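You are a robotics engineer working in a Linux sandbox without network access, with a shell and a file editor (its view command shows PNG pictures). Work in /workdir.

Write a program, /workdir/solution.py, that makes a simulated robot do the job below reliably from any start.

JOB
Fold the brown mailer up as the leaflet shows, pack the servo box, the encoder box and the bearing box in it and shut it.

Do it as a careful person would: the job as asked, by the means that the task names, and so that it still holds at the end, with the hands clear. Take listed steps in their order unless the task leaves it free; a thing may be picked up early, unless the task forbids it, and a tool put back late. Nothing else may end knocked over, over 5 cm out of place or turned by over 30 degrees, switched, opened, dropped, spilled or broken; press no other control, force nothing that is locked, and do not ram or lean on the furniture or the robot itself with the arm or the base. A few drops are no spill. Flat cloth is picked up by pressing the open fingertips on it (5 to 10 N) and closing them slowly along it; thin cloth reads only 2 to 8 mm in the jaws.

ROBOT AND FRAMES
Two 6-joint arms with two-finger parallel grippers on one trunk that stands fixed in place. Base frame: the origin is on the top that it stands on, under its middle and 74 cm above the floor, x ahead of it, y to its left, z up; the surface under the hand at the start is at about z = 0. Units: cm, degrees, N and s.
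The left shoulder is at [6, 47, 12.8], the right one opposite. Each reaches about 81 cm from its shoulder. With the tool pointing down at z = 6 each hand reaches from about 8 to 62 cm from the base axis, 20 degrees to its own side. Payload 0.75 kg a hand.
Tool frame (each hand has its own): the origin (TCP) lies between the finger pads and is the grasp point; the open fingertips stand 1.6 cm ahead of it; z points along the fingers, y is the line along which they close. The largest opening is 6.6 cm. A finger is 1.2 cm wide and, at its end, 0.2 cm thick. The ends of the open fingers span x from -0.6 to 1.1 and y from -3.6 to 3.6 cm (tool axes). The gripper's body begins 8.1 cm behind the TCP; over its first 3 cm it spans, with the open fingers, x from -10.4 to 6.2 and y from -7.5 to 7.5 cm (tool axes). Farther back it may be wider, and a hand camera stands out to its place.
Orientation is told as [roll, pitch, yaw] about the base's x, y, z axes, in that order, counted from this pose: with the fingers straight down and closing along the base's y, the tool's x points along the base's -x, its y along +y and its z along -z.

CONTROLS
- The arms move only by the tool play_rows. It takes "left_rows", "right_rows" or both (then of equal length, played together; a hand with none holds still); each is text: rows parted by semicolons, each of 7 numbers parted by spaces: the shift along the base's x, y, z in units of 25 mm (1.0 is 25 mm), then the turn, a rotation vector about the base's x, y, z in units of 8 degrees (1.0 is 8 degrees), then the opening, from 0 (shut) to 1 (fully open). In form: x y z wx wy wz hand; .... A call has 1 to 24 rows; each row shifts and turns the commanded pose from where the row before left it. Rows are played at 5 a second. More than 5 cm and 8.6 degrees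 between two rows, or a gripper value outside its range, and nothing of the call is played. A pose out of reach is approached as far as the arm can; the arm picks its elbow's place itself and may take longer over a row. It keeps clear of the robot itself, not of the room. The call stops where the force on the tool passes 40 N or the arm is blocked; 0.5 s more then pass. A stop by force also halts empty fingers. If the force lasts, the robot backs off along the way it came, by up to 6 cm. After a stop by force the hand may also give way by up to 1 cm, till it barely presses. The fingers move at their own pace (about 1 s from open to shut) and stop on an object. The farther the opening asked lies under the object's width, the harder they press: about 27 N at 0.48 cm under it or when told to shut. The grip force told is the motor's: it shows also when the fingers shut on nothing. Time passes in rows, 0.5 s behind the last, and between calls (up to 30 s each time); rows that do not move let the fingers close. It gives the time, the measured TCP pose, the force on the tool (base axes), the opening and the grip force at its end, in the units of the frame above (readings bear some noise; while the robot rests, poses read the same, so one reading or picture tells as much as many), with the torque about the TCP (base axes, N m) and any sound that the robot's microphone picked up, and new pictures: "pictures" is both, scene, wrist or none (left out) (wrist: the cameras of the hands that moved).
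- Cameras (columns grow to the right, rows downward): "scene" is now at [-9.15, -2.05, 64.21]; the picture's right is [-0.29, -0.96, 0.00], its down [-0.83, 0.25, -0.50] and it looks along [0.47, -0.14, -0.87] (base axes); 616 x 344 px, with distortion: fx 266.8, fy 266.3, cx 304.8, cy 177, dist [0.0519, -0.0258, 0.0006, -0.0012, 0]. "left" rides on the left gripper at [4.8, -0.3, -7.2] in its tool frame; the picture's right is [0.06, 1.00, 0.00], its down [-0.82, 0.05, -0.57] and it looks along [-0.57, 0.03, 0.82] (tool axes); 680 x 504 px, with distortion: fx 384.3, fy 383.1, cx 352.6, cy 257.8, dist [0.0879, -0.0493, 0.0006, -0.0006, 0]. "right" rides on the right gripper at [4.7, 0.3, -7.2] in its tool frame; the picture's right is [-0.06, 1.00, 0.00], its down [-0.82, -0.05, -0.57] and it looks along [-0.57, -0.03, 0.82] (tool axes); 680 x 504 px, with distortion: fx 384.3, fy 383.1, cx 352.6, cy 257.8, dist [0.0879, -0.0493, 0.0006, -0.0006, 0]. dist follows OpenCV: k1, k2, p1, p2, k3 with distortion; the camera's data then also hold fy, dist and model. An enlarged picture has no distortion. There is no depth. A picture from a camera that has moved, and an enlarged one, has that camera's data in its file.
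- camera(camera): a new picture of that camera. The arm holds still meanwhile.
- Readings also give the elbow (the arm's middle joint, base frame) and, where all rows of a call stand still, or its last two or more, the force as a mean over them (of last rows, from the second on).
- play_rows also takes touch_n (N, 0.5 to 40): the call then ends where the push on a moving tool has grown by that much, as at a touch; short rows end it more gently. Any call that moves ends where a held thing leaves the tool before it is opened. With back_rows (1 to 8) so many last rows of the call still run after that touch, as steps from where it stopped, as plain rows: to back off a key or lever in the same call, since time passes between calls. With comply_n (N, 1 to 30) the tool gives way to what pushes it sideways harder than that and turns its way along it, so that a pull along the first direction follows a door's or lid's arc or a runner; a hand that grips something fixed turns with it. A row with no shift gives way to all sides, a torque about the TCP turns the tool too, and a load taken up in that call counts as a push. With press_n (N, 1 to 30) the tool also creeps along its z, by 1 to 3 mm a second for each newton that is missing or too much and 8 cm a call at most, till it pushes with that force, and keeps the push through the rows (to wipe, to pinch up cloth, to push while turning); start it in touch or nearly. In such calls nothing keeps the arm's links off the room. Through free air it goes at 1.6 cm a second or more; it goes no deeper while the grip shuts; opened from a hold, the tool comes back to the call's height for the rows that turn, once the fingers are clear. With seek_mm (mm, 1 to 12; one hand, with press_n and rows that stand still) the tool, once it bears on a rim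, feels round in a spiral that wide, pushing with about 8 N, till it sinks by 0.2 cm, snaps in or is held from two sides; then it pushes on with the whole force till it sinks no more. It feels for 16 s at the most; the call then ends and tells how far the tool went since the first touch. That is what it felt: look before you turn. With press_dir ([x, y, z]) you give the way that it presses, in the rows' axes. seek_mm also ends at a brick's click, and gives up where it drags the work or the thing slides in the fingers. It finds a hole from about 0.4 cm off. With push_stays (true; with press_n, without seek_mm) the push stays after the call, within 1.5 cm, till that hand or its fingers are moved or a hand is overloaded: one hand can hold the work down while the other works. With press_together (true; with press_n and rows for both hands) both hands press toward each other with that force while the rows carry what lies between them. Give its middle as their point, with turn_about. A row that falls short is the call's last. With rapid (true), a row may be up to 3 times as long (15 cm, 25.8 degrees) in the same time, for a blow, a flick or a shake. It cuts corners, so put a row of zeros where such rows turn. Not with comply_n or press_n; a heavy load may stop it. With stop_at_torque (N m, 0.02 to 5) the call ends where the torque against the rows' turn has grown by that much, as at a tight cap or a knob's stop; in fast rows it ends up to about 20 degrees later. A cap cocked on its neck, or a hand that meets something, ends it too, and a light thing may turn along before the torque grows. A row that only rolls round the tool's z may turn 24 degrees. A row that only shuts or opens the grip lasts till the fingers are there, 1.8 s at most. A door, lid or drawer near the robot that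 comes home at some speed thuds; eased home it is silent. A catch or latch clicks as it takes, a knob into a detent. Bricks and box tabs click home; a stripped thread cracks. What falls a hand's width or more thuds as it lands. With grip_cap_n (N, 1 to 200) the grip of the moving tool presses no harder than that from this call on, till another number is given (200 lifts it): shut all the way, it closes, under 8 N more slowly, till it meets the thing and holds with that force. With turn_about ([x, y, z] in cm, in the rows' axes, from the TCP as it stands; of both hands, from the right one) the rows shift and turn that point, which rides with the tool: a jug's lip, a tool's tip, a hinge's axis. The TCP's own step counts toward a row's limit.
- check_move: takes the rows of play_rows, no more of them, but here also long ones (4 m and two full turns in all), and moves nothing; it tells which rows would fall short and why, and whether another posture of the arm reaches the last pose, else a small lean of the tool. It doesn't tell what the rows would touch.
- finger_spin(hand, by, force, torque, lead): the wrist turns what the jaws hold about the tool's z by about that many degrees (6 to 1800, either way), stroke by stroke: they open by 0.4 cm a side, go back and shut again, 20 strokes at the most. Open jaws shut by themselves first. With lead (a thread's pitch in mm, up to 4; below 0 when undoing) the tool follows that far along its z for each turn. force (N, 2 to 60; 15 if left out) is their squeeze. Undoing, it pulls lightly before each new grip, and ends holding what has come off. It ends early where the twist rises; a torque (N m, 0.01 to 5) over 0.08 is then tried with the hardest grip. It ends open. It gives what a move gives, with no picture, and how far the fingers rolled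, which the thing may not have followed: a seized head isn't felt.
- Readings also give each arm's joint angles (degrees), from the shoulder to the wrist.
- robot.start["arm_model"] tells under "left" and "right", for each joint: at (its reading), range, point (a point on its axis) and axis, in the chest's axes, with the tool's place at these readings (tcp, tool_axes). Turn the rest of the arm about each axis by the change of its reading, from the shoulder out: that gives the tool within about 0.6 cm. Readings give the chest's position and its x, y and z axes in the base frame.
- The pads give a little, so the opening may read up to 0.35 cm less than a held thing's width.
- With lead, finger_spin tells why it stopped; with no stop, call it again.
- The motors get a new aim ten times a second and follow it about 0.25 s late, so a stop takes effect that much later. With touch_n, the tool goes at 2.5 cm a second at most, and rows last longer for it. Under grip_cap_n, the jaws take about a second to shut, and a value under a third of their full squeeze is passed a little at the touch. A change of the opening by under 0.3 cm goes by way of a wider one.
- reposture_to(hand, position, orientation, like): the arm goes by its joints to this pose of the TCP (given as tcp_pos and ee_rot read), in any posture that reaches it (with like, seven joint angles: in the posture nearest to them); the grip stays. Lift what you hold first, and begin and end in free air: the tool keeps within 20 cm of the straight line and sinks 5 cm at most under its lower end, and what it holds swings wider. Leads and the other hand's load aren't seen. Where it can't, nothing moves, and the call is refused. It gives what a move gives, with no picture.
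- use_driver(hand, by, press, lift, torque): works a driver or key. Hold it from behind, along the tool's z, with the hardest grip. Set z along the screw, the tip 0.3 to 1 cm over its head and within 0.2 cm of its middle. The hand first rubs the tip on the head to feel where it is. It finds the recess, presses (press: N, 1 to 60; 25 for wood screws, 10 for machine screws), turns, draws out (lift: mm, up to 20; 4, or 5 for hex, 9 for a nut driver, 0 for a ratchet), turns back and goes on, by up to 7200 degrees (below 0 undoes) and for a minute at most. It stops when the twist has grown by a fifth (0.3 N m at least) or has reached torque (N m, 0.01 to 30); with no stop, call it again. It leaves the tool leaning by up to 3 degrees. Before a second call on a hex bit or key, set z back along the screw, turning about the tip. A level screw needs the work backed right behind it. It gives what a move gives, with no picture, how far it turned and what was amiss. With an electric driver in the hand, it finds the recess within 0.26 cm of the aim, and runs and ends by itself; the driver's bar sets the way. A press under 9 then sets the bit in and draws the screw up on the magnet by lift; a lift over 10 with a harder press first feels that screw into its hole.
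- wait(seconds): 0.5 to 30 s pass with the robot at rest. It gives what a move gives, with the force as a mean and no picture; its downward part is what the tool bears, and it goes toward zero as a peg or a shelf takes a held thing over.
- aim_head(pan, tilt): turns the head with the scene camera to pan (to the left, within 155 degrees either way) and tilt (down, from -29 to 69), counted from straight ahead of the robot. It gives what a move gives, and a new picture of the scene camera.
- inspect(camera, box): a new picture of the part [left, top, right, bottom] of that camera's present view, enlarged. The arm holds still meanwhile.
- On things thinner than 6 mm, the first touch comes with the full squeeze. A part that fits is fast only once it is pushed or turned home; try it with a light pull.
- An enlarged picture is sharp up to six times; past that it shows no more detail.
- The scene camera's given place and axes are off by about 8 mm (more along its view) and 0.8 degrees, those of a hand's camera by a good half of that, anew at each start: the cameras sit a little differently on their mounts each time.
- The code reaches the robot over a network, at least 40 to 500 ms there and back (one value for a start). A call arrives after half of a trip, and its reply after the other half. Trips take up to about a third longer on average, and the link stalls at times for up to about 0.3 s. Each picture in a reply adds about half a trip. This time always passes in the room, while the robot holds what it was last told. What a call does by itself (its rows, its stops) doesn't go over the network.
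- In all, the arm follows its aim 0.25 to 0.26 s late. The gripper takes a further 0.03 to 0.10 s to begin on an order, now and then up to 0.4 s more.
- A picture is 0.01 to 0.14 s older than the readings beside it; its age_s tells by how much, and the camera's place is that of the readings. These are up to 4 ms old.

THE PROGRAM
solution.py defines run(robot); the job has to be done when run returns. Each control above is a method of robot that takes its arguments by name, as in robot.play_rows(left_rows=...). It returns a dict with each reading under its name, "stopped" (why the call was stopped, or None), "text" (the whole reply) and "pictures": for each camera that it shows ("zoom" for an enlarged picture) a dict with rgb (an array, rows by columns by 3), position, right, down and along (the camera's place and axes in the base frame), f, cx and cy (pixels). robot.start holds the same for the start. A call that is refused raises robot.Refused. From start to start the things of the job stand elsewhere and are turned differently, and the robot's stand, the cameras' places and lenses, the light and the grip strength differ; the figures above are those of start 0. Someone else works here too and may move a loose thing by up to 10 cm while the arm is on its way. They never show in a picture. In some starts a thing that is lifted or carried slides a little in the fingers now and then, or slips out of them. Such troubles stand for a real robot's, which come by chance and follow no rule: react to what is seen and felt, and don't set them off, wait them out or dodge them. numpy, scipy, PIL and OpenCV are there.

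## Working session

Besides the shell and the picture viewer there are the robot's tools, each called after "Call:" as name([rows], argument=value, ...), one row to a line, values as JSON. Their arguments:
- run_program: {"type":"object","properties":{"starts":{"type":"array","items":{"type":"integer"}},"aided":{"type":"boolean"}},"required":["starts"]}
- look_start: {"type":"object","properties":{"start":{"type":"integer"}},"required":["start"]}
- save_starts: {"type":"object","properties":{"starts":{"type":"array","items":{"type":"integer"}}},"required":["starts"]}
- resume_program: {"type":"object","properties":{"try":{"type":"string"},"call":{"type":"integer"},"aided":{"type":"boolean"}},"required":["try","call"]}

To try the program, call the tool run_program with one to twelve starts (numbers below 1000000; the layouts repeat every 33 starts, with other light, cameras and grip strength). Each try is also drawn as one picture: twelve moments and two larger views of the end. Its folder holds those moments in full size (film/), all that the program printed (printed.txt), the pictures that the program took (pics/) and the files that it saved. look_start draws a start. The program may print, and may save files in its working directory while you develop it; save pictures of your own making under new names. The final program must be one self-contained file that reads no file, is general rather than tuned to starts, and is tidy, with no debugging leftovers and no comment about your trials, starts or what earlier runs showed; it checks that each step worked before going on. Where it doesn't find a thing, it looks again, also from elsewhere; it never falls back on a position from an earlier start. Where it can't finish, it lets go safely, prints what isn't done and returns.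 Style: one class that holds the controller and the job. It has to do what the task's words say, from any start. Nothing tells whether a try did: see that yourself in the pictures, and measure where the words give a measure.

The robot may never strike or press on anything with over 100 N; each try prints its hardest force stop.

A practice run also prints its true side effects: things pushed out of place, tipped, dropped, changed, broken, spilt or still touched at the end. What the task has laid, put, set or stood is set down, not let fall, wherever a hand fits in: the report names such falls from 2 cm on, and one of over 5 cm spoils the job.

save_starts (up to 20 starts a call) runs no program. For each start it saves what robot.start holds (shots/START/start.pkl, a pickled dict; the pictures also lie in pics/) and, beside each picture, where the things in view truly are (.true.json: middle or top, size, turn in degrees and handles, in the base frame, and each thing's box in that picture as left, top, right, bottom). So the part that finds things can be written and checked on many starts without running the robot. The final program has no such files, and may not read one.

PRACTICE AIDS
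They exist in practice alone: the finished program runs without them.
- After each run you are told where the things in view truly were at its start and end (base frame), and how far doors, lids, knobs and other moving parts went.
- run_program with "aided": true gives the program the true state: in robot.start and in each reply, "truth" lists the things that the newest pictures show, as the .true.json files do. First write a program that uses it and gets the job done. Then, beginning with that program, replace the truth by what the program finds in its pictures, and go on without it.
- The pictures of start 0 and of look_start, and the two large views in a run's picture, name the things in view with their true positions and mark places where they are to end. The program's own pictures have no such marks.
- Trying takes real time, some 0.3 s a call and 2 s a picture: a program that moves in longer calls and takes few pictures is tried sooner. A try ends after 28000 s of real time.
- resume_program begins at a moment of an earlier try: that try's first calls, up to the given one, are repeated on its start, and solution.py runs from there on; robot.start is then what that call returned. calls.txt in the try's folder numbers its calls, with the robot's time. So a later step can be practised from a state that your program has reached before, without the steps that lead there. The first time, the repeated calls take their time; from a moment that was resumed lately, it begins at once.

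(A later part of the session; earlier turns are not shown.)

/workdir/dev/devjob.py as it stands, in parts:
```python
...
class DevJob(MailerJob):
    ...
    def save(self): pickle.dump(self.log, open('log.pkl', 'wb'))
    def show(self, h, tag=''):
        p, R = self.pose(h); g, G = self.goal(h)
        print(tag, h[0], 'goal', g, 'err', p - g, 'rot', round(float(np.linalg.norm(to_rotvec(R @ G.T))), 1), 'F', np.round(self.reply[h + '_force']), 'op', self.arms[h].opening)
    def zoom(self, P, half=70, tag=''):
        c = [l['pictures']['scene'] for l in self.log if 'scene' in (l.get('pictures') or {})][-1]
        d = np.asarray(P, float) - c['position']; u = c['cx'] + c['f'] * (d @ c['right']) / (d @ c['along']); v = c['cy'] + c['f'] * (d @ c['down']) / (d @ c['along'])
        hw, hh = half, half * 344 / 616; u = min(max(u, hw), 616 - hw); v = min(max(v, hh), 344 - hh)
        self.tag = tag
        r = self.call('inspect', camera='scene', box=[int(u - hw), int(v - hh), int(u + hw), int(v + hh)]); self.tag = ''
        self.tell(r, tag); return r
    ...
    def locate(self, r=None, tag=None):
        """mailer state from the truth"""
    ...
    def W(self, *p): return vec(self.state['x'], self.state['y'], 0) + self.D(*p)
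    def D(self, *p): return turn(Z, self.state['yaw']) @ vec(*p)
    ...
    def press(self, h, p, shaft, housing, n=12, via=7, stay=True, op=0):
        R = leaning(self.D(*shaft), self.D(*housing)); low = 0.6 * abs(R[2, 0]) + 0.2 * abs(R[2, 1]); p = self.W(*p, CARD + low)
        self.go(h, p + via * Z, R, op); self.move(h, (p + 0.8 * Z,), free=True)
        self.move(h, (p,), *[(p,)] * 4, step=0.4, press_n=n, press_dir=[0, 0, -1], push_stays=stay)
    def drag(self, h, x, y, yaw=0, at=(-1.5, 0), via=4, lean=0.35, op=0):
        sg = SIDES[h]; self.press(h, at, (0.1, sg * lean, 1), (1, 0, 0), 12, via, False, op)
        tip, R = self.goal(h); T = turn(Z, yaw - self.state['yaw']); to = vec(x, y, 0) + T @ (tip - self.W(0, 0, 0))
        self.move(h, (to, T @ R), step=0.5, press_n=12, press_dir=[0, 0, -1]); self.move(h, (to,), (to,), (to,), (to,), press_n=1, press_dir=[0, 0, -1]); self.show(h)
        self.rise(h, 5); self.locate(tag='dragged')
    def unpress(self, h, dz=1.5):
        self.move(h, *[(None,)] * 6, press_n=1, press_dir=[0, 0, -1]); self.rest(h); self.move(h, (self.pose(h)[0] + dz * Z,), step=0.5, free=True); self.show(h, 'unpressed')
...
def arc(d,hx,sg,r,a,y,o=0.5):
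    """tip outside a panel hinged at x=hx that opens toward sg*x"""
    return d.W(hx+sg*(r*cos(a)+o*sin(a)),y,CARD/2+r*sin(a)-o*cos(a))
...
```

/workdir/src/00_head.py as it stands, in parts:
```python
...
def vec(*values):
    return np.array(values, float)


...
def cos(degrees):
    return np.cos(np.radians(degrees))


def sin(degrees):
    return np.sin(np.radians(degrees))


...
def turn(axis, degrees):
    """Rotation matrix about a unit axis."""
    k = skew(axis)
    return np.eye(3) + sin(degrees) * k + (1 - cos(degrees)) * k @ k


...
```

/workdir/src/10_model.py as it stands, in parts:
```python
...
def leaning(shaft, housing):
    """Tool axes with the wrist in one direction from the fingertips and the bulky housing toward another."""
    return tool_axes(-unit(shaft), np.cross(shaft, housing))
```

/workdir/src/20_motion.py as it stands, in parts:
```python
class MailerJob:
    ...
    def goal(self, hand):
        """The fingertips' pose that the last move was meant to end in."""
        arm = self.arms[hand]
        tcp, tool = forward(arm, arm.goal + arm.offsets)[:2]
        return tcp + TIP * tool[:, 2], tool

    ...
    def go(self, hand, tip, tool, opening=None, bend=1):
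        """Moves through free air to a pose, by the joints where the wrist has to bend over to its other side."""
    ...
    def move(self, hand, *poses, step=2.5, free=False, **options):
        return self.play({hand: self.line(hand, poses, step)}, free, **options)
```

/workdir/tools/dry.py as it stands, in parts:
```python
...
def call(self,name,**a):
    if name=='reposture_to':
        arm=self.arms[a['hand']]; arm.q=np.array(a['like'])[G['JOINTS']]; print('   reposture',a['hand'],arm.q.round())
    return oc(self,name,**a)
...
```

```bash
cd /workdir; cat dev/devjob.py; echo ------; cat dev/e18.py; echo ------; cat dev/e20.py; echo -----; cat dev/e13.py
```

```text
import pickle, os, copy, glob
np.set_printoptions(precision=2, suppress=True, linewidth=200)
class DevJob(MailerJob):
    tag = ''
    def __init__(self, robot, resume=None):
        if resume:
            old = pickle.load(open(glob.glob(f'/workdir/runs/{resume[0]}*')[0] + '/log.pkl', 'rb'))[:resume[1] + 1]
            last = [l for l in old if 'scene' in (l.get('pictures') or {})][-1]
            self.log = [l if l is last or l is old[0] else dict(l, pictures={}) for l in old]
            if 'state' in old[-1]: self.__dict__.update(copy.deepcopy(old[-1]['state']))
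            else:
                self.log0 = old[0]; MailerJob.__init__(self, SimpleNamespace(start=old[0]))
                l = [l for l in old if 'left_tcp_pos' in l][-1]
                for h, a in self.arms.items():
                    a.q = np.array(l[h + '_joint angles'])[JOINTS]; a.goal = a.q.copy(); a.aim = a.q - SAG_PER_NM * weight_torque(a, a.q); a.asked = a.opening = max(0, min(6.6, l[h + '_opening']))
            self.robot = robot
        else:
            self.log = [dict(robot.start, tag='start', call='start')]
            super().__init__(robot)
    def snap(self):
        st = {k: v for k, v in self.__dict__.items() if k not in ('robot', 'log', 'log0', 'reply')}
        st['reply'] = {k: v for k, v in self.reply.items() if k not in ('pictures', 'text')}
        self.log[-1]['state'] = copy.deepcopy(st)
    def call(self, name, **args):
        r = super().call(name, **args)
        self.log.append(dict(r, tag=self.tag, call=name, args=args, q={h: a.q + a.offsets for h, a in self.arms.items()}, goal={h: a.goal + a.offsets for h, a in self.arms.items()}))
        if r.get('stopped'): print('STOP', len(self.log) - 1, r['stopped'][:95])
        for k in r:
            if 'sound' in k or 'hear' in k: print('  SOUND', len(self.log) - 1, k, r[k])
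        self.snap()
        return r
    def play(self, *a, **k):
        ok = super().play(*a, **k); self.snap(); return ok
    def save(self): pickle.dump(self.log, open('log.pkl', 'wb'))
    def show(self, h, tag=''):
        p, R = self.pose(h); g, G = self.goal(h)
        print(tag, h[0], 'goal', g, 'err', p - g, 'rot', round(float(np.linalg.norm(to_rotvec(R @ G.T))), 1), 'F', np.round(self.reply[h + '_force']), 'op', self.arms[h].opening)
    def zoom(self, P, half=70, tag=''):
        c = [l['pictures']['scene'] for l in self.log if 'scene' in (l.get('pictures') or {})][-1]
        d = np.asarray(P, float) - c['position']; u = c['cx'] + c['f'] * (d @ c['right']) / (d @ c['along']); v = c['cy'] + c['f'] * (d @ c['down']) / (d @ c['along'])
        hw, hh = half, half * 344 / 616; u = min(max(u, hw), 616 - hw); v = min(max(v, hh), 344 - hh)
        self.tag = tag
        r = self.call('inspect', camera='scene', box=[int(u - hw), int(v - hh), int(u + hw), int(v + hh)]); self.tag = ''
        self.tell(r, tag); return r
    def tell(self, r, tag=''):
        A = {t['name'][13:].replace('right ', 'R').replace('left ', 'L').replace(' wall', '').replace(' ', ''): round(t['now']) for t in r.get('truth', []) if 'now' in t}
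        M = [(t['centre'], t['yaw'], t['tilt']) for t in r.get('truth', []) if t['name'] == 'brown mailer']
        print('  #%d' % (len(self.log) - 1), tag, ' '.join(f'{k}={v}' for k, v in A.items() if v), *M)
    def locate(self, r=None, tag=None):
        """mailer state from the truth"""
        self.tag = tag or ''; r = r or self.call('inspect', camera='scene', box=[158, 30, 458, 198]); self.tag = ''
        if not hasattr(self, 'state'): self.state = dict.fromkeys(PANELS, 0.0)
        for t in r['truth']:
            if t['name'] == 'brown mailer': self.state.update(x=t['centre'][0], y=t['centre'][1], yaw=t['yaw'] - 90)
            elif 'now' in t:
                n = t['name'][13:].replace('lid wing', 'wing').replace('wall top', 'top').replace(' wall', '').replace('tuck flap', 'tuck')
                n = n.replace('left', 'R').replace('right', 'left').replace('R', 'right')
                if n in PANELS: self.state[n] = t['now']
                else: print('??', n)
        if tag is not None: self.tell(r, tag)
        self.snap(); return r
    def tell(self, r, tag=''):
        A = {t['name'][13:].replace('right ', 'L').replace('left ', 'R').replace(' wall', '').replace(' ', ''): round(t['now']) for t in r.get('truth', []) if 'now' in t}
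        M = [(t['centre'], t['yaw'], t['tilt']) for t in r.get('truth', []) if t['name'] == 'brown mailer']
        print('  #%d' % (len(self.log) - 1), tag, ' '.join(f'{k}={v}' for k, v in sorted(A.items()) if v), *M)
    def W(self, *p): return vec(self.state['x'], self.state['y'], 0) + self.D(*p)
    def D(self, *p): return turn(Z, self.state['yaw']) @ vec(*p)
    def hold(self, h, p, shaft, housing, depth=0.9, via=7):
        R = leaning(self.D(*shaft), self.D(*housing)); low = 0.6 * abs(R[2, 0]) + 0.2 * abs(R[2, 1]); p = self.W(*p, CARD + low)
        self.go(h, p + via * Z, R, 0); self.move(h, (p + 1.0 * Z,), free=True); self.move(h, (p - depth * Z,), step=0.4)
    def press(self, h, p, shaft, housing, n=12, via=7, stay=True, op=0):
        R = leaning(self.D(*shaft), self.D(*housing)); low = 0.6 * abs(R[2, 0]) + 0.2 * abs(R[2, 1]); p = self.W(*p, CARD + low)
        self.go(h, p + via * Z, R, op); self.move(h, (p + 0.8 * Z,), free=True)
        self.move(h, (p,), *[(p,)] * 4, step=0.4, press_n=n, press_dir=[0, 0, -1], push_stays=stay)
    def drag(self, h, x, y, yaw=0, at=(-1.5, 0), via=4, lean=0.35, op=0):
        sg = SIDES[h]; self.press(h, at, (0.1, sg * lean, 1), (1, 0, 0), 12, via, False, op)
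        tip, R = self.goal(h); T = turn(Z, yaw - self.state['yaw']); to = vec(x, y, 0) + T @ (tip - self.W(0, 0, 0))
        self.move(h, (to, T @ R), step=0.5, press_n=12, press_dir=[0, 0, -1]); self.move(h, (to,), (to,), (to,), (to,), press_n=1, press_dir=[0, 0, -1]); self.show(h)
        self.rise(h, 5); self.locate(tag='dragged')
    def unpress(self, h, dz=1.5):
        self.move(h, *[(None,)] * 6, press_n=1, press_dir=[0, 0, -1]); self.rest(h); self.move(h, (self.pose(h)[0] + dz * Z,), step=0.5, free=True); self.show(h, 'unpressed')
    def force(self, h, *poses, **o):
        """move, going on after a stop that is not one by force"""
        for k in range(3):
            if self.move(h, *poses, **o) or 'left the tool' not in self.reply['stopped']: return
            here = self.pose(h)[0]; k = int(np.argmin([np.linalg.norm(p[0] - here) for p in poses])); poses = poses[min(k + 1, len(poses) - 1):]
    def both(self, L, R, step=2.5, **o):
        """poses for both hands, kept in step pose by pose"""
        paths = {h: [] for h in HANDS}; keep = {h: (a.goal, a.asked) for h, a in self.arms.items()}
        for l, r in zip(L, R):
            n = max(len(self.line(h, [p], step)) for h, p in (('left', l), ('right', r)))
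            for h, p in (('left', l), ('right', r)):
                a = self.arms[h]; end = self.line(h, [p], step)[-1]
                paths[h] += [(a.goal + (end[0] - a.goal) * k / n, end[1]) for k in range(1, n + 1)]; a.goal, a.asked = end
        for h, a in self.arms.items(): a.goal, a.asked = keep[h]
        return self.play(paths, **o)
    def rise(self, h, dz=8, d=(0, 0, 0)):
        p = self.goal(h)[0]; self.move(h, (p + Z,), (p + dz * Z + vec(*d),), free=True)
def start1(d):
    d.arms['left'].offsets=vec(.06,.26,-.1,-.72,.45,.95); d.arms['right'].offsets=vec(1.18,.36,-.07,-3.24,-.42,.67)
def arc(d,hx,sg,r,a,y,o=0.5):
    """tip outside a panel hinged at x=hx that opens toward sg*x"""
    return d.W(hx+sg*(r*cos(a)+o*sin(a)),y,CARD/2+r*sin(a)-o*cos(a))
def thing(r,name): return [t for t in r['truth'] if t['name']==name][0]
------
def fork(d,th,be,ga,y,op,r=5.9):
    er=vec(-cos(th),0,sin(th)); ni=vec(sin(th),0,cos(th))
    sh=cos(ga)*(cos(be)*Y+sin(be)*ni)+sin(ga)*er; R=leaning(sh,er); c=R[:,1]*np.sign(R[:,1]@ni)
    o=.15+max(0,(10.5-y)*np.tan(np.radians(be-5)))
    return d.W(*(vec(-6.65,y,.15)+r*er-o*ni+op/2*c)),turn(Z,d.state['yaw'])@R,op
KEY=np.array(((14,31,0,6.6),(30,23,0,6.6),(45,13,4,6.6),(60,2,8,6.6),(75,-3,12,6.6),(90,-5,14,6.6),(110,-15,16,6.6),(125,-24,14,2.6),(145,-36,15,2.4)))
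def forks(d,ths): return [fork(d,t,np.interp(t,KEY[:,0],KEY[:,1]),np.interp(t,KEY[:,0],KEY[:,2]),8.5,np.interp(t,KEY[:,0],KEY[:,3])) for t in ths]
def scoop(d,y,z):
    R=leaning(d.D(0,cos(31),sin(31)),d.D(-1,0,0)); c=R[:,1]*np.sign(R[2,1])
    return d.W(-11.6,y,z)+3.3*c,R,6.6
def run(robot):
    d = DevJob(robot,('028',30))
    try:
        EDGE=39.1; d.locate(); d.rest('right'); d.rise('right',4)
        d.drag('right',EDGE-5,-16,at=(-2.5,0))
        d.go('left',*scoop(d,21,12),-1); d.move('left',scoop(d,19.5,3),free=True); d.move('left',scoop(d,18,0.7),step=1,free=True)
        R=leaning(d.D(.3,-.45,.83),d.D(1,.2,0)); p=d.W(9,2,0.45)
        d.go('right',p+8*Z,R,0); d.move('right',(p+Z,),free=True)
        lever=p[0]-EDGE; want=0.45-lever*np.tan(np.radians(11)); z=want-0.2
        for k in range(4):
            d.move('right',(vec(p[0],p[1],z),),step=0.3); miss=d.pose('right')[0][2]-want; print('z',z,miss)
            if miss<0.1: break
            z-=min(0.6,1.5*miss)
        d.zoom((28,-15,3),110,'tilt')
        d.move('left',scoop(d,12.5,0.7),step=0.7)
        d.move('right',(p+Z,),step=0.4); d.rise('right',3)
        d.press('right',(0,4),(.55,-.45,.7),(1,.5,0),n=20,via=3); d.locate(tag='held')
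        d.move('left',*forks(d,[14]),step=0.7); d.zoom((28,-15,3),110,'14')
        d.move('left',*forks(d,range(20,61,5)),step=1); d.zoom((28,-15,3),110,'60'); d.show('left')
        d.move('left',*forks(d,range(65,106,5)),step=1); d.zoom((28,-15,3),110,'105'); d.show('left')
    finally: d.save()
------
def fork(d,th,be,ga,y,op,r=5.9):
    er=vec(-cos(th),0,sin(th)); ni=vec(sin(th),0,cos(th))
    sh=cos(ga)*(cos(be)*Y+sin(be)*ni)+sin(ga)*er; R=leaning(sh,er); c=R[:,1]*np.sign(R[:,1]@ni)
    o=.15+max(0,(10.5-y)*np.tan(np.radians(be-5)))
    return d.W(*(vec(-6.65,y,.15)+r*er-o*ni+op/2*c)),turn(Z,d.state['yaw'])@R,op
KEY=np.array(((14,31,0,6.6),(30,23,0,6.6),(45,13,4,6.6),(60,2,8,6.6),(75,-3,12,6.6),(90,-5,14,6.6),(110,-15,16,6.6),(125,-24,14,2.6),(145,-36,15,2.4)))
def forks(d,ths): return [fork(d,t,np.interp(t,KEY[:,0],KEY[:,1]),np.interp(t,KEY[:,0],KEY[:,2]),8.5,np.interp(t,KEY[:,0],KEY[:,3])) for t in ths]
def scoop(d,y,z):
    R=leaning(d.D(0,cos(31),sin(31)),d.D(-1,0,0)); c=R[:,1]*np.sign(R[2,1])
    return d.W(-11.6,y,z)+3.3*c,R,6.6

def pushback(d,th,r=6.3,o=.6):
    f=lambda *v:np.interp(th,(45,75,100,150),v)
    R=leaning(d.D(f(-.1,-.25,-.45,-.5),.9,f(.28,.25,.32,.45)),d.D(f(-.3,-.4,-.3,0),0,1))
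    return arc(d,-6.65,-1,r,th,8.3,o),R,0
def run(robot):
    d = DevJob(robot,('032',60))
    try:
        EDGE=39.1; d.locate()
        d.move('left',*forks(d,range(100,39,-10)),step=1.5)
        t,R,o=forks(d,[42])[0]; d.move('left',(t+d.D(0,12,1.5),),(t+d.D(-6,16,8),),free=True)
        d.unpress('right'); d.locate(tag='stage1')
        d.drag('right',EDGE-9.6,-16,at=(-1,0),via=2)
        d.press('right',(4,6.5),(.65,-.4,.64),(1,.8,0),n=20,via=3); d.locate(tag='held')
        t,R,o=pushback(d,42); d.go('left',t+d.D(0,13,2),R,0,-1); d.move('left',(t+d.D(0,10,0),),free=True); d.move('left',(t,),step=1.5)
        d.move('left',*[pushback(d,a) for a in range(45,101,5)],step=1); d.zoom((26,-15,6),110,'100'); d.show('left')
        d.move('left',*[pushback(d,a) for a in range(105,136,5)],step=1); d.zoom((26,-15,6),110,'135'); d.show('left')
        d.move('left',*[pushback(d,a) for a in range(138,148,3)],step=1); d.zoom((26,-15,6),110,'147'); d.show('left')
        d.call('wait',seconds=25); d.zoom((26,-15,6),110,'held')
        d.move('left',*[pushback(d,a) for a in range(140,59,-8)],step=1.5)
        t=d.goal('left')[0]; d.move('left',(t+d.D(0,12,1.5),),(t+d.D(0,16,10),),free=True); d.unpress('right'); d.locate(tag='free')
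    finally: d.save()
-----
def run(robot):
    d = DevJob(robot); start1(d)
    try:
        r=d.call('aim_head',pan=0,tilt=69); d.locate(r)
        t=thing(r,'encoder box'); print(t)
        p=vec(*t['centre'][:2],0.5); R=turn(Z,t['yaw']-180)@tool_axes(-Z,Y)
        d.go('left',p+8*Z,R); d.move('left',(p+2.5*Z,),free=True); d.move('left',(p,),step=1); d.move('left',(p,R,0)); d.show('left')
        d.move('left',(p+6*Z,),free=True); p=vec(-2,29,0.6); R=turn(Z,-100)@tool_axes(-Z,Y); d.go('left',p+6*Z,R); d.move('left',(p+2*Z,),free=True); d.move('left',(p,),step=0.7); d.move('left',(p,R,6.6)); d.rise('left',14,(14,0,0))
        d.hold('right',(-2,0),(-.1,-.2,1),(-1,-.6,0),0.7)
        d.move('right',(d.goal('right')[0]+vec(9.5,3,0),),step=0.6); d.rise('right',2); d.locate(tag='dragged')
        d.hold('right',(-2,1),(-.25,-.25,1),(-1,-.6,0),via=3); d.locate(tag='held')
        y=5; R=leaning(d.D(.5,.7,.52),d.D(0,-1,1))
        d.go('left',d.W(15.8,y,8),R,0); d.move('left',(d.W(15.8,y,0),),(d.W(15.3,y,-2.8),),free=True)
        d.move('left',(d.W(12.6,y,-2.5),),(d.W(12.2,y,0.5),),step=0.5); d.locate(tag='under')
        R2=leaning(d.D(.45,.5,.75),d.D(0,-1,1))
        d.move('left',*[(arc(d,6.65,1,5.4,a,y),) for a in range(10,91,5)],step=1.2); d.zoom((30,0,5),110,'F90')
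        d.move('left',(arc(d,6.65,1,5.4,90,y),R2),*[(arc(d,6.65,1,5.4,a,y),) for a in range(95,151,5)],step=1.2); d.show('left'); d.zoom((30,0,5),110,'F150')
        for t in (30,30):
            d.call('wait',seconds=t); d.zoom((30,0,5),110,'held')
        d.move('left',*[(arc(d,6.65,1,5.4,a,y),) for a in range(150,59,-10)],step=1.2); d.rise('left',10,(2,6,0)); d.locate(tag='free')
        d.move('right',(d.goal('right')[0]+vec(35.6-d.state['x'],0,0),),step=0.6); d.rise('right',14,(-4,-12,0)); d.locate(tag='P2')
    finally: d.save()
```

View /workdir/view/leaflet.png

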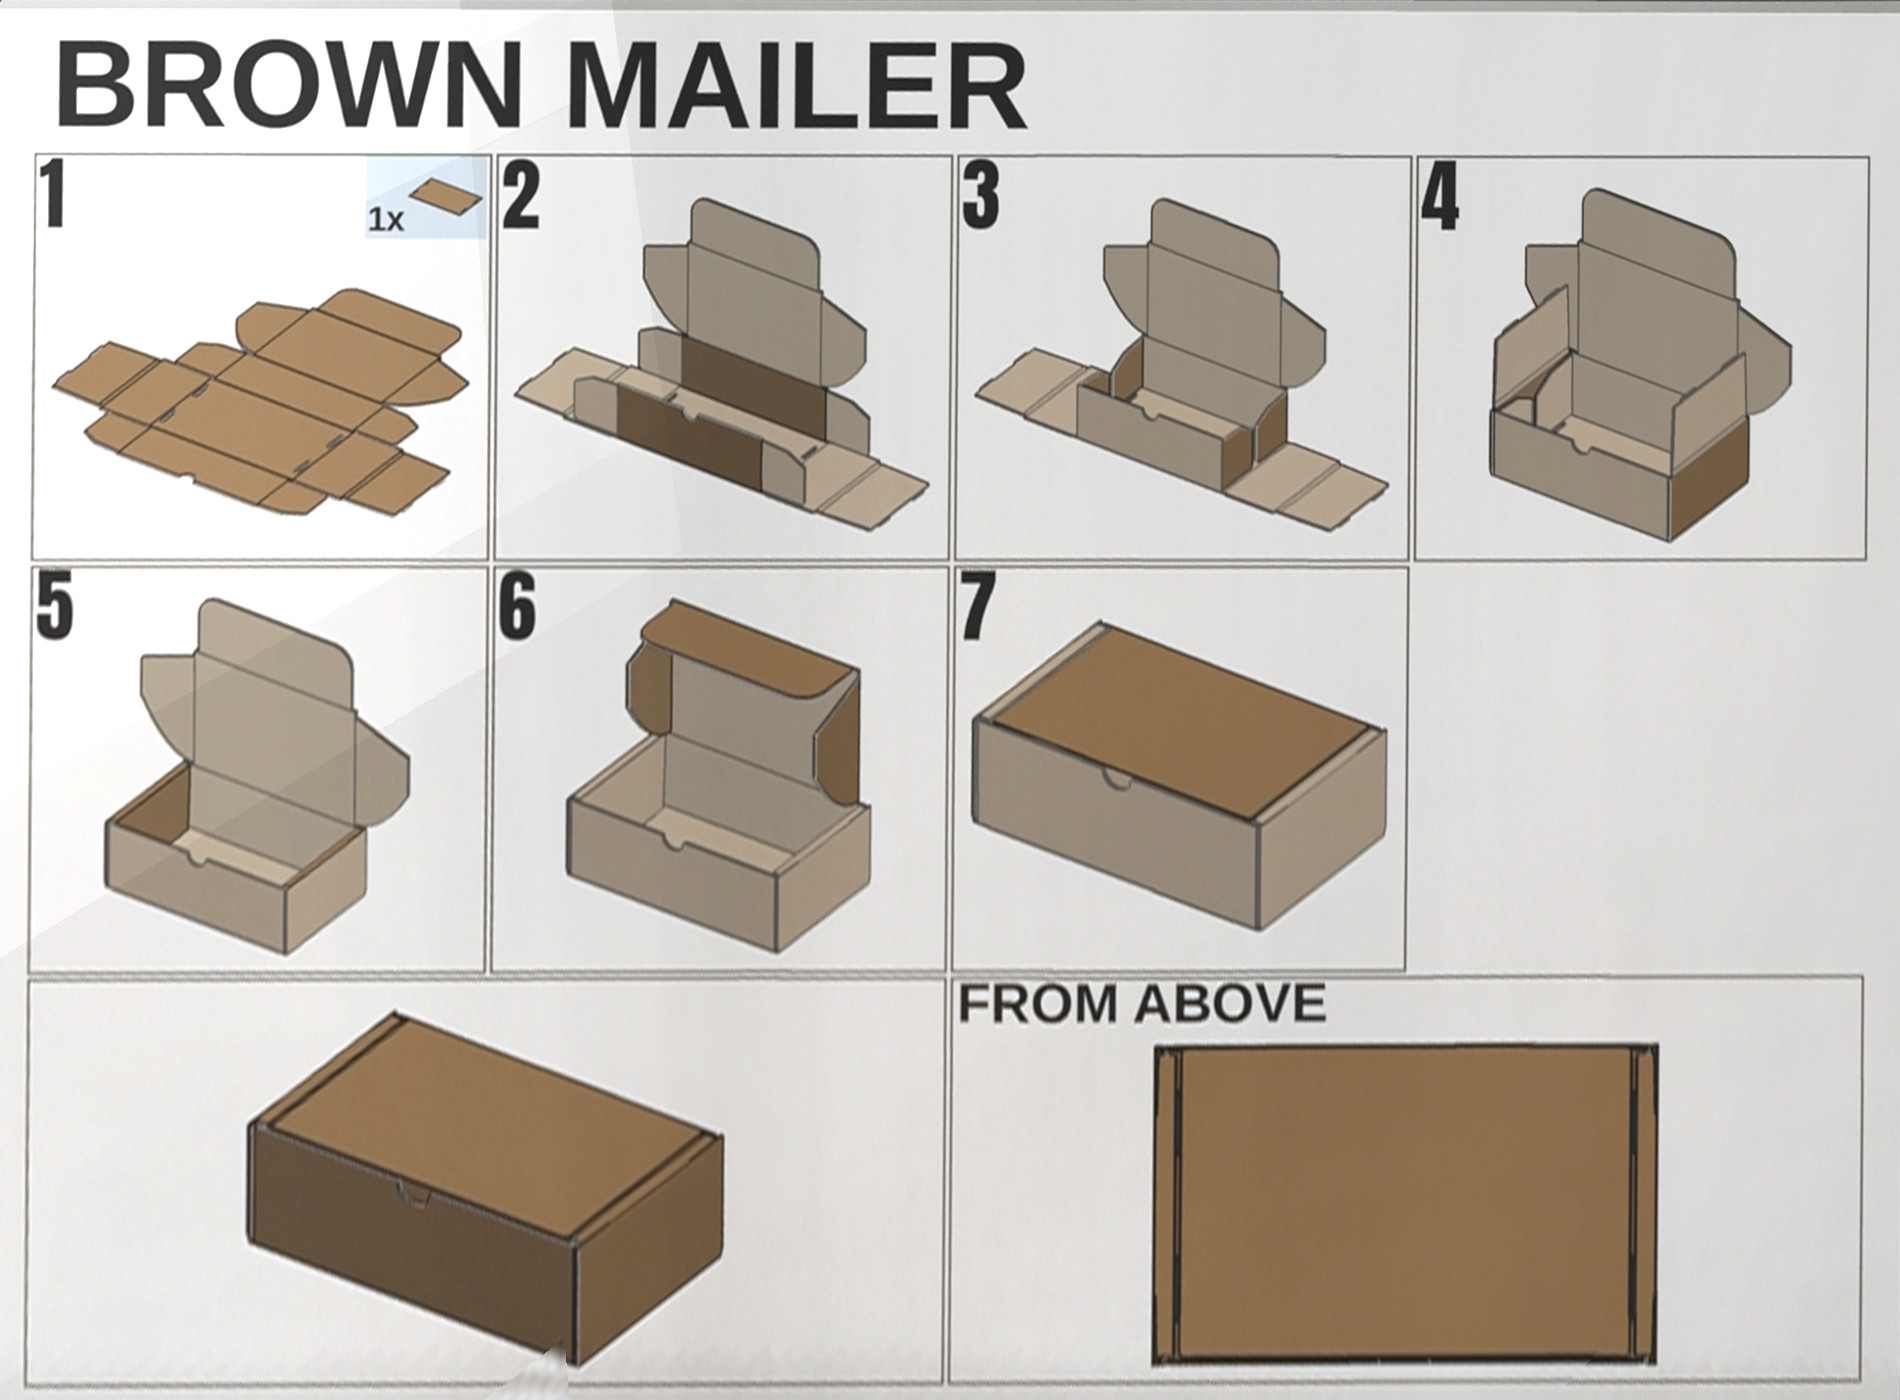

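```bash
cd /workdir; cat tools/clear.py; echo -----; cat tools/dry.py; echo ----; cat tools/pics.py; echo; cat tools/build.py; ls view
```

```text
"""hand vs panels clearance, in the mailer frame"""
import sys,glob,pickle,numpy as np,cv2
from scipy.spatial import ConvexHull
exec(''.join(open(f).read() for f in sorted(glob.glob('/workdir/src/*.py'))))
np.set_printoptions(precision=2,suppress=True,linewidth=200)
def hullpts(V,step=0.45):
    V=np.array(V,float); out=[]
    for a,b,c in V[ConvexHull(V).simplices]:
        n=int(max(np.linalg.norm(a-b),np.linalg.norm(a-c),np.linalg.norm(b-c))/step)+1
        i,j=np.mgrid[:n+1,:n+1]; m=i+j<=n; out.append(a+np.outer(i[m]/n,b-a)+np.outer(j[m]/n,c-a))
    P=np.vstack(out); return P[np.unique(np.round(P/0.25),axis=0,return_index=True)[1]]
def prism(xu,hy): return hullpts([(x,y,-u) for x,u in xu for y in (-hy,hy)])
FING=hullpts([(x,y,0) for x in(-.6,.6) for y in(0,.2)]+[(x,y,-8) for x in(-2.5,2.5) for y in(.7,2.75)]+[(x,y,-9.6) for x in(-2,2) for y in(.7,2.75)],0.3)
FIX={'rail':prism([(-2.7,9.6),(2.7,9.6),(2.7,12.5),(-2.7,12.5)],7.8),'house':prism([(-9.6,10.5),(-12.2,14.7),(-8,17),(-6,12.7),(-4,13),(-4,15)],2.1),
 'cube':prism([(3,10),(5,8.8),(6.2,10.5),(4.5,11.7)],1.2),'body':prism([(-4,10),(3,10),(3,23),(-4,23)],2.7)}
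def handpts(opening):
    d=dict(FIX)
    for s,n in((1,'+'),(-1,'-')):
        F=(FING+vec(0,opening/2,0))*vec(1,s,1); d['tip'+n]=F[F[:,2]>-1.2]; d['fin'+n]=F[F[:,2]<=-1.2]
    return d
def polydist(P,poly):
    a=poly; b=np.roll(poly,-1,0); e=b-a; w=P[:,None]-a
    t=np.clip((w*e).sum(-1)/np.maximum((e*e).sum(-1),1e-9),0,1); d=np.linalg.norm(w-t[...,None]*e,axis=-1).min(1)
    c=((a[:,1]>P[:,None,1])!=(b[:,1]>P[:,None,1]))&(w[...,0]<e[:,0]*w[...,1]/np.where(e[:,1]==0,1e-9,e[:,1]))
    return np.where(c.sum(1)%2==1,-d,d)
def flat(**k):
    s=dict.fromkeys(PANELS,0.0); s.update(x=0,y=0,yaw=0); s.update({n.replace('_',' '):v for n,v in k.items()}); return s
def short(n): return n.replace('left ','L').replace('right ','R').replace(' ear','E')
def clear(state,tip,R,opening=0,edge=99,lim=1.0,skip=()):
    """{part:panel: clearance}; negative = roughly how deep"""
    H={n:tip+P@R.T for n,P in handpts(opening).items()}; out={}
    for n,P in H.items():
        d=np.where(P[:,2]>0,np.hypot(np.maximum(P[:,0]-edge,0),P[:,2]),np.maximum(P[:,0]-edge,P[:,2])).min()
        if d<lim and n[:3]!='tip': out[n+':table']=d
    for pn,pan in PANELS.items():
        if pn in skip: continue
        rot,sh=panel_pose(state,pn); lo,hi=pan.outline.min(0)-lim,pan.outline.max(0)+lim
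        for n,P in H.items():
            Q=(P-sh)@rot; m=(Q[:,:2]>lo).all(1)&(Q[:,:2]<hi).all(1)
            if not m.any() or np.abs(Q[m,2]).min()>lim+.15: continue
            Q=Q[m]; pd=polydist(Q[:,:2],pan.outline); dz=np.abs(Q[:,2])-.15
            d=np.hypot(np.maximum(pd,0),np.maximum(dz,0)).min()
            if d<.1:
                i=pd<0; j=dz<.15
                d=-min(max(0,Q[i,2].max()+.15),max(0,.15-Q[i,2].min()),max(0,-pd[j].min())) if i.any() else 0
            if d<lim: out[n+':'+short(pn)]=d
    return out
def fmt(c): return ' '.join(f'{k}={v:.1f}' for k,v in sorted(c.items(),key=lambda kv:kv[1]))
def handgap(a,b):
    from scipy.spatial import cKDTree
    A,B=[np.vstack([t+P@R.T for P in handpts(o).values()]) for t,R,o in (a,b)]
    return cKDTree(A[::2]).query(B[::2])[0].min()
JOB=MailerJob(SimpleNamespace(start=pickle.load(open('/workdir/shots/1/start.pkl','rb'))))
def reach(hand,tip,R,at=(0,0),bend=1):
    try: q=JOB.posture(hand,tip+vec(*at,0),R,bend)
    except Failure: return 'UNREACHABLE'
    a=JOB.arms[hand]; return 'reach %.0f q=%s'%(np.linalg.norm(forward(a,q)[2][4]-a.points[1]),q.round().astype(int))
def armclear(state,hand,tip,R,at,bend=1,lim=2.5):
    try: q=JOB.posture(hand,tip+vec(*at,0),R,bend)
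    except Failure: return {}
    P=forward(JOB.arms[hand],q)[2]-vec(*at,0); pts=P[2]+np.outer(np.linspace(0,1,40),P[4]-P[2]); out={}
    for pn,pan in PANELS.items():
        rot,sh=panel_pose(state,pn); Q=(pts-sh)@rot
        d=np.hypot(np.maximum(polydist(Q[:,:2],pan.outline),0),Q[:,2]).min()-3.5
        if d<lim: out['arm:'+short(pn)]=d
    return out
-----
"""dry run of solution.py against a perfect kinematic robot (checks reach only)"""
import sys,pickle,glob,os,numpy as np
src=open('/workdir/solution.py').read(); G={}; exec(src,G)
L=pickle.load(open(glob.glob('/workdir/runs/'+(sys.argv[1] if len(sys.argv)>1 else '019')+'*')[0]+'/log.pkl','rb'))
k=int(sys.argv[2]) if len(sys.argv)>2 else 1
class R:
    start=L[0]
    class Refused(Exception): pass
    def __getattr__(s,n):
        return lambda **a:dict(stopped=None,text='',truth=L[k]['truth'],pictures={'scene':L[1]['pictures']['scene']})
J=G['MailerJob']; old=J.play; W={}
def play(self,paths,free=False,**o):
    for h,p in paths.items():
        a=self.arms[h]; qs=np.array([q for q,_ in p]); reach=max(np.linalg.norm(G['forward'](a,q)[2][4]-a.points[1]) for q in qs)
        jump=np.abs(np.diff(np.vstack([a.q,qs]),axis=0)).max()
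        if reach>55 or np.abs(qs[:,4]).min()<15 or jump>15: print('  WARN',h,'reach %.0f q5min %.0f jump %.0f'%(reach,np.abs(qs[:,4]).min(),jump),qs[-1].round(),G['forward'](a,qs[-1])[0].round())
        if os.environ.get('V'): print('   ',h,qs[-1].round(),G['forward'](a,qs[-1])[0].round(),'minz %.1f'%min(G['forward'](a,q)[0][2] for q in qs),'reach %.0f'%reach)
        a.q=a.goal=p[-1][0]; a.asked=a.opening=p[-1][1]
    return True
oc=J.call
def call(self,name,**a):
    if name=='reposture_to':
        arm=self.arms[a['hand']]; arm.q=np.array(a['like'])[G['JOINTS']]; print('   reposture',a['hand'],arm.q.round())
    return oc(self,name,**a)
J.call=call
J.play=play; G['DevJob'].show=lambda *a,**k:None; G['DevJob'].snap=lambda s:None; G['DevJob'].tell=lambda *a,**k:None; G['DevJob'].save=lambda s:None
G['run'](R())
----
"""pics.py run [first last] : grid of the tagged pictures of a run"""
import sys; sys.path.insert(0,'/workdir/tools')
from vis import *
L=load(sys.argv[1]); ks=[int(k) for k in sys.argv[2].split(',')] if len(sys.argv)>2 and sys.argv[2]!='-' else [k for k,l in enumerate(L) if l['tag'] and k and l.get('pictures')]
sc=float(sys.argv[3]) if len(sys.argv)>3 else 0.7; cols=int(sys.argv[4]) if len(sys.argv)>4 else 3
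ims=[];lab=[]
for k in ks:
    for n,p in (L[k].get('pictures') or {}).items(): ims.append(p['rgb']); lab.append(f"{k} {L[k]['tag']}")
grid(ims,cols,'p',sc,lab,0.8); print(lab)

import sys,glob
s=''.join(open(f).read() for f in sorted(glob.glob('/workdir/src/*.py')))
if len(sys.argv)>1: s+=open('/workdir/dev/devjob.py').read()+'\n\n'+open('/workdir/dev/'+sys.argv[1]+'.py').read()
compile(s,'solution.py','exec')
open('/workdir/solution.py','w').write(s)
a.png
b.png
blank.pkl
cam_010_start1.pkl
cam_010_start17.pkl
hand.png
leaflet.png
mast.png
p.png
```

View /workdir/view/hand.png

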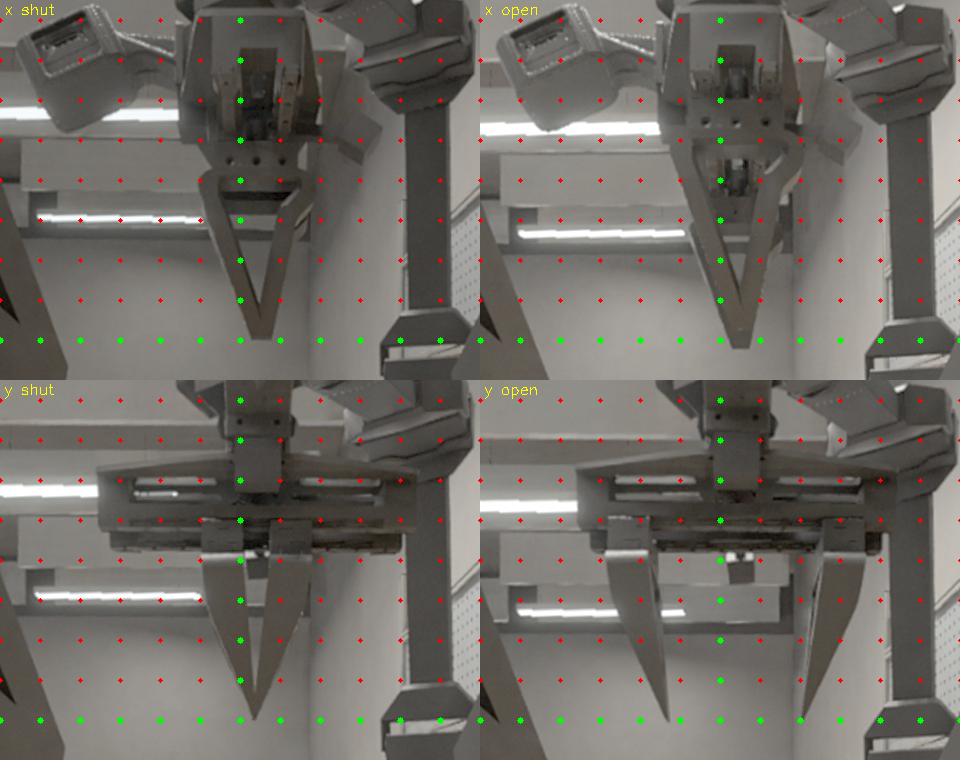

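View /workdir/start0/pics/000_scene.png

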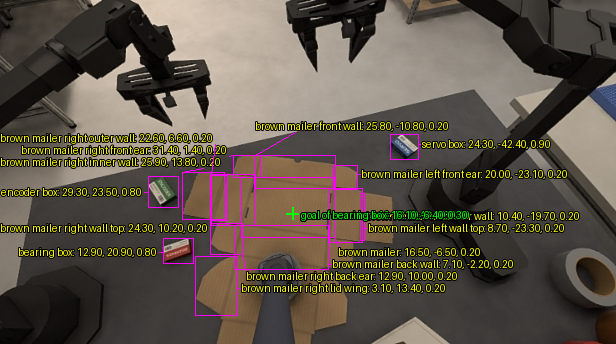

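```bash
cd /workdir; cat > dev/common.py <<'EOF'
def fork(d,th,be,ga,y,op,r=5.9):
    er=vec(-cos(th),0,sin(th)); ni=vec(sin(th),0,cos(th))
    sh=cos(ga)*(cos(be)*Y+sin(be)*ni)+sin(ga)*er; R=leaning(sh,er); c=R[:,1]*np.sign(R[:,1]@ni)
    o=.15+max(0,(10.5-y)*np.tan(np.radians(be-5)))
    return d.W(*(vec(-6.65,y,.15)+r*er-o*ni+op/2*c)),turn(Z,d.state['yaw'])@R,op
KEY=np.array(((14,31,0,6.6),(30,23,0,6.6),(45,13,4,6.6),(60,2,8,6.6),(75,-3,12,6.6),(90,-5,14,6.6),(110,-15,16,6.6),(125,-24,14,6.6),(145,-36,15,6.6)))
def forks(d,ths): return [fork(d,t,np.interp(t,KEY[:,0],KEY[:,1]),np.interp(t,KEY[:,0],KEY[:,2]),8.5,np.interp(t,KEY[:,0],KEY[:,3])) for t in ths]
def scoop(d,y,z):
    R=leaning(d.D(0,cos(31),sin(31)),d.D(-1,0,0)); c=R[:,1]*np.sign(R[2,1])
    return d.W(-11.6,y,z)+3.3*c,R,6.6
def table(th,T):
    T=np.array(T,float); return [np.interp(th,T[:,0],T[:,k]) for k in range(1,T.shape[1])]
PB=((52,-.25,.95,.2,-.2,9.3),(65,-.3,.94,.15,-.3,9.3),(78,-.4,.9,.15,-.5,9.3),(90,-.55,.8,.2,-.5,9),(100,-.65,.7,.3,-.3,6),(112,-.65,.65,.4,0,2),(140,-.55,.62,.55,0,2))
def pushback(d,th,r=6.5,o=.6):
    a,b,c,h,y=table(th,PB)
    return arc(d,-6.65,-1,r,th,y,o),leaning(d.D(a,b,c),d.D(h,0,1)),0
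EOF
sed -i "s#+'\\\\n\\\\n'+open#+open('/workdir/dev/common.py').read()+'\\\\n\\\\n'+open#" tools/build.py; cat tools/build.py
cat > dev/e21.py <<'EOF'
def run(robot):
    d = DevJob(robot,('032',60))
    try:
        EDGE=39.1; d.locate()
        d.move('left',*forks(d,range(110,121,5)),step=1); d.zoom((28,-15,6),110,'120'); d.show('left')
        d.call('wait',seconds=20); d.locate(tag='held')
        d.move('left',*forks(d,range(110,49,-10)),step=1.5)
        t,R,o=forks(d,[52])[0]; d.move('left',(t+d.D(0,12,1.5),),(t+d.D(-6,16,8),),free=True)
        d.unpress('right'); d.locate(tag='stage1')
        d.drag('right',EDGE-9.6,-16,at=(0,0),via=2)
        d.press('right',(4,0.5),(.55,-.55,.62),(1,.6,0),n=20,via=3); d.locate(tag='held')
        t,R,o=pushback(d,d.state['back']-8); d.go('left',t+d.D(0,13,2),R,0,-1); d.move('left',(t+d.D(0,10,0),),free=True); d.move('left',(t,),step=1.5)
        d.move('left',*[pushback(d,a) for a in range(50,101,5)],step=1); d.zoom((26,-15,6),110,'100'); d.show('left')
        d.move('left',*[pushback(d,a) for a in range(105,131,5)],step=1); d.zoom((26,-15,6),110,'130'); d.show('left')
        d.move('left',*[pushback(d,a) for a in range(133,146,3)],step=1); d.zoom((26,-15,6),110,'145'); d.show('left')
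        d.call('wait',seconds=25); d.zoom((26,-15,6),110,'held')
        d.move('left',*[pushback(d,a) for a in range(140,59,-8)],step=1.5)
        t=d.goal('left')[0]; d.move('left',(t+d.D(0,12,1.5),),(t+d.D(0,16,10),),free=True); d.unpress('right'); d.locate(tag='free')
    finally: d.save()
EOF
python3 tools/build.py e21 && python3 tools/dry.py 032 60
```

```text
import sys,glob
s=''.join(open(f).read() for f in sorted(glob.glob('/workdir/src/*.py')))
if len(sys.argv)>1: s+=open('/workdir/dev/devjob.py').read()+open('/workdir/dev/common.py').read()+'\n\n'+open('/workdir/dev/'+sys.argv[1]+'.py').read()
compile(s,'solution.py','exec')
open('/workdir/solution.py','w').write(s)
```

Call:
resume_program(try="032_start1", call=60, aided=true)

```text
start 1: the program ran to its end; ended at 195 s after 37 calls; force stops 0; side effects: none; picture: runs/035_start1/film.png
truly, at the start (base frame, cm): brown mailer middle [19.6, -4.1, 0.2], turned 90.0 degrees; servo box middle [28.1, -50.8, 0.9], turned 49.0 degrees; brown mailer inside top [19.2, -4.2, 0.3], turned 90.0 degrees; encoder box middle [31.8, 18.3, 0.8], turned 112.0 degrees; bearing box middle [1.8, 20.1, 0.8], turned 39.0 degrees; brown mailer right front ear middle [29.6, 9.4, 0.2], turned to -0.0 degrees (shut 90.0, open 0.0); brown mailer right outer wall middle [19.4, 10.4, 0.2], turned to -0.0 degrees (shut 90.0, open 0.0); brown mailer front wall middle [29.8, -4.1, 0.2], turned to 0.0 degrees (shut 90.0, open 0.0); brown mailer right wall top middle [19.4, 14.3, 0.2], turned to 0.0 degrees (shut 90.0, open 0.0); brown mailer left front ear middle [29.8, -17.6, 0.2], turned to -0.0 degrees (shut 90.0, open 0.0); brown mailer right inner wall middle [19.4, 18.3, 0.2], turned to 0.0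 degrees (shut 90.0, open 0.0); brown mailer left inner wall middle [19.7, -26.6, 0.2], turned to 0.0 degrees (shut 90.0, open 0.0); brown mailer left wall top middle [19.7, -22.6, 0.2], turned to 0.0 degrees (shut 90.0, open 0.0); brown mailer left outer wall middle [19.7, -18.6, 0.2], turned to 0.0 degrees (shut 90.0, open 0.0); brown mailer right back ear middle [9.3, 9.3, 0.2], turned to 0.0 degrees (shut 90.0, open 0.0); brown mailer back wall middle [9.2, -4.2, 0.2], turned to -0.0 degrees (shut 90.0, open 0.0)
truly, at the end (base frame, cm): brown mailer middle [30.4, -15.4, 0.2], turned 89.0 degrees; servo box middle [28.1, -50.8, 0.9], turned 49.0 degrees; brown mailer inside top [30.0, -15.4, 0.3], turned 89.0 degrees; encoder box middle [-1.6, 29.2, 0.8], turned 80.0 degrees; bearing box middle [1.8, 20.1, 0.8], turned 39.0 degrees; brown mailer front wall middle [40.6, -15.6, 0.1], turned to -1.4 degrees (shut 90.0, open 0.0); brown mailer back wall middle [22.9, -15.2, 3.7], turned to 77.3 degrees (shut 90.0, open 0.0); brown mailer left front ear middle [40.2, -29.1, 0.2], turned to 1.3 degrees (shut 90.0, open 0.0); brown mailer right lid wing middle [20.8, -2.7, 13.6], turned to 0.1 degrees (shut 90.0, open 0.0); brown mailer right front ear middle [40.9, -2.1, 0.1], turned to 0.1 degrees (shut 90.0, open 0.0); brown mailer left outer wall middle [30.0, -29.9, 0.2], turned to -0.1 degrees (shut 90.0, open 0.0); brown mailer right outer wall middle [30.7, -0.9, 0.2], turned to 0.1 degrees (shut 90.0, open 0.0); brown mailer left back ear middle [22.6, -28.7, 3.6], turned to -1.2 degrees (shut 90.0, open 0.0); brown mailer lid middle [20.5, -15.1, 13.6], turned to -1.1 degrees (shut 90.0, open 0.0); brown mailer right back ear middle [23.3, -1.7, 3.6],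 turned to 1.0 degrees (shut 90.0, open 0.0); brown mailer left wall top middle [29.9, -33.9, 0.2], turned to -0.0 degrees (shut 90.0, open 0.0)
truly, parts that move: brown mailer right front ear turns from 90 (shut) to 0 (open) degrees: -0 at the start, -0 to 0.1 on the way, 0.1 at the end; brown mailer right outer wall turns from 90 (shut) to 0 (open) degrees: -0 at the start, -1.5 to 0.1 on the way, 0.1 at the end; brown mailer front wall turns from 90 (shut) to 0 (open) degrees: 0 at the start, -4.3 to 0 on the way, -1.4 at the end; brown mailer right wall top turns from 90 (shut) to 0 (open) degrees: 0 at the start, -0.1 to 1.7 on the way, 1.1 at the end; brown mailer left front ear turns from 90 (shut) to 0 (open) degrees: -0 at the start, -0 to 1.9 on the way, 1.3 at the end; brown mailer right inner wall turns from 90 (shut) to 0 (open) degrees: 0 at the start, 0 to 0 on the way, -0 at the end; brown mailer left inner wall turns from 90 (shut) to 0 (open) degrees: 0 at the start, 0 to 0 on the way, 0 at the end; brown mailer left wall top turns from 90 (shut) to 0 (open) degrees: 0 at the start, -0.1 to 0 on the way, -0 at the end
  #63 120 Lbackear=10 Louter=-2 Lwalltop=2 Router=1 back=108 front=-1 lid=1 ([36.1, -15.6, 0.2], 90.0, 0)
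 l goal [34.94 -5.92  3.79] err [-1.29 -0.66  0.48] rot 1.8 F [-9. 10. -6.] op 6.6
  #65 held Lbackear=4 Lwalltop=1 Router=1 back=109 front=-1 ([36.2, -15.6, 0.2], 90.0, 0)
unpressed r goal [ 35.62 -10.95   1.94] err [-0.22 -0.26 -0.38] rot 1.0 F [ 0. -0. -9.] op 0.0
  #70 stage1 Lbackear=7 Lwalltop=1 back=55 front=-1 ([36.0, -15.7, 0.2], 90.0, 0)
 r goal [ 29.5  -16.     0.42] err [ 1.06  0.65 -0.09] rot 3.2 F [ 3. -1.  5.] op 0.0
  #77 dragged Lbackear=8 back=50 ([30.1, -15.5, 0.2], 88.0, 0)
  #81 held Lbackear=8 Rfrontear=1 back=50 front=-4 ([30.3, -15.4, 0.2], 88.0, 0)
  #86 100 Lbackear=11 Rfrontear=1 back=96 front=-4 ([30.3, -15.4, 0.2], 88.0, 0)
 l goal [24.4  -9.19  6.66] err [-0.5  -0.18 -0.08] rot 0.4 F [-3. 16.  4.] op 0.01
  #88 130 Lbackear=2 Rfrontear=2 back=122 front=-4 lid=1 ([30.3, -15.4, 0.3], 88.0, 0)
 l goal [ 27.44 -13.3    5.51] err [-0.81 -0.46  0.4 ] rot 0.9 F [-7. 15.  5.] op 0.01
  #90 145 Lbackear=-1 Rfrontear=2 back=136 front=-4 lid=-2 ([30.3, -15.4, 0.2], 88.0, 0)
 l goal [ 28.7  -13.34   4.37] err [-0.96 -0.46  0.62] rot 1.0 F [-11.  19.   9.] op 0.01
  #92 held Lbackear=-5 Rbackear=-5 Rfrontear=2 back=137 front=-4 lid=-4 ([30.4, -15.4, 0.2], 89.0, 0)
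unpressed r goal [ 34.37 -14.83   1.95] err [-0.23 -0.21 -0.22] rot 1.1 F [ 7.  4. -7.] op 0.0
  #97 free Lbackear=1 Rbackear=-1 Rfrontear=1 back=77 front=-1 lid=-1 ([30.4, -15.4, 0.2], 89.0, 0)
```

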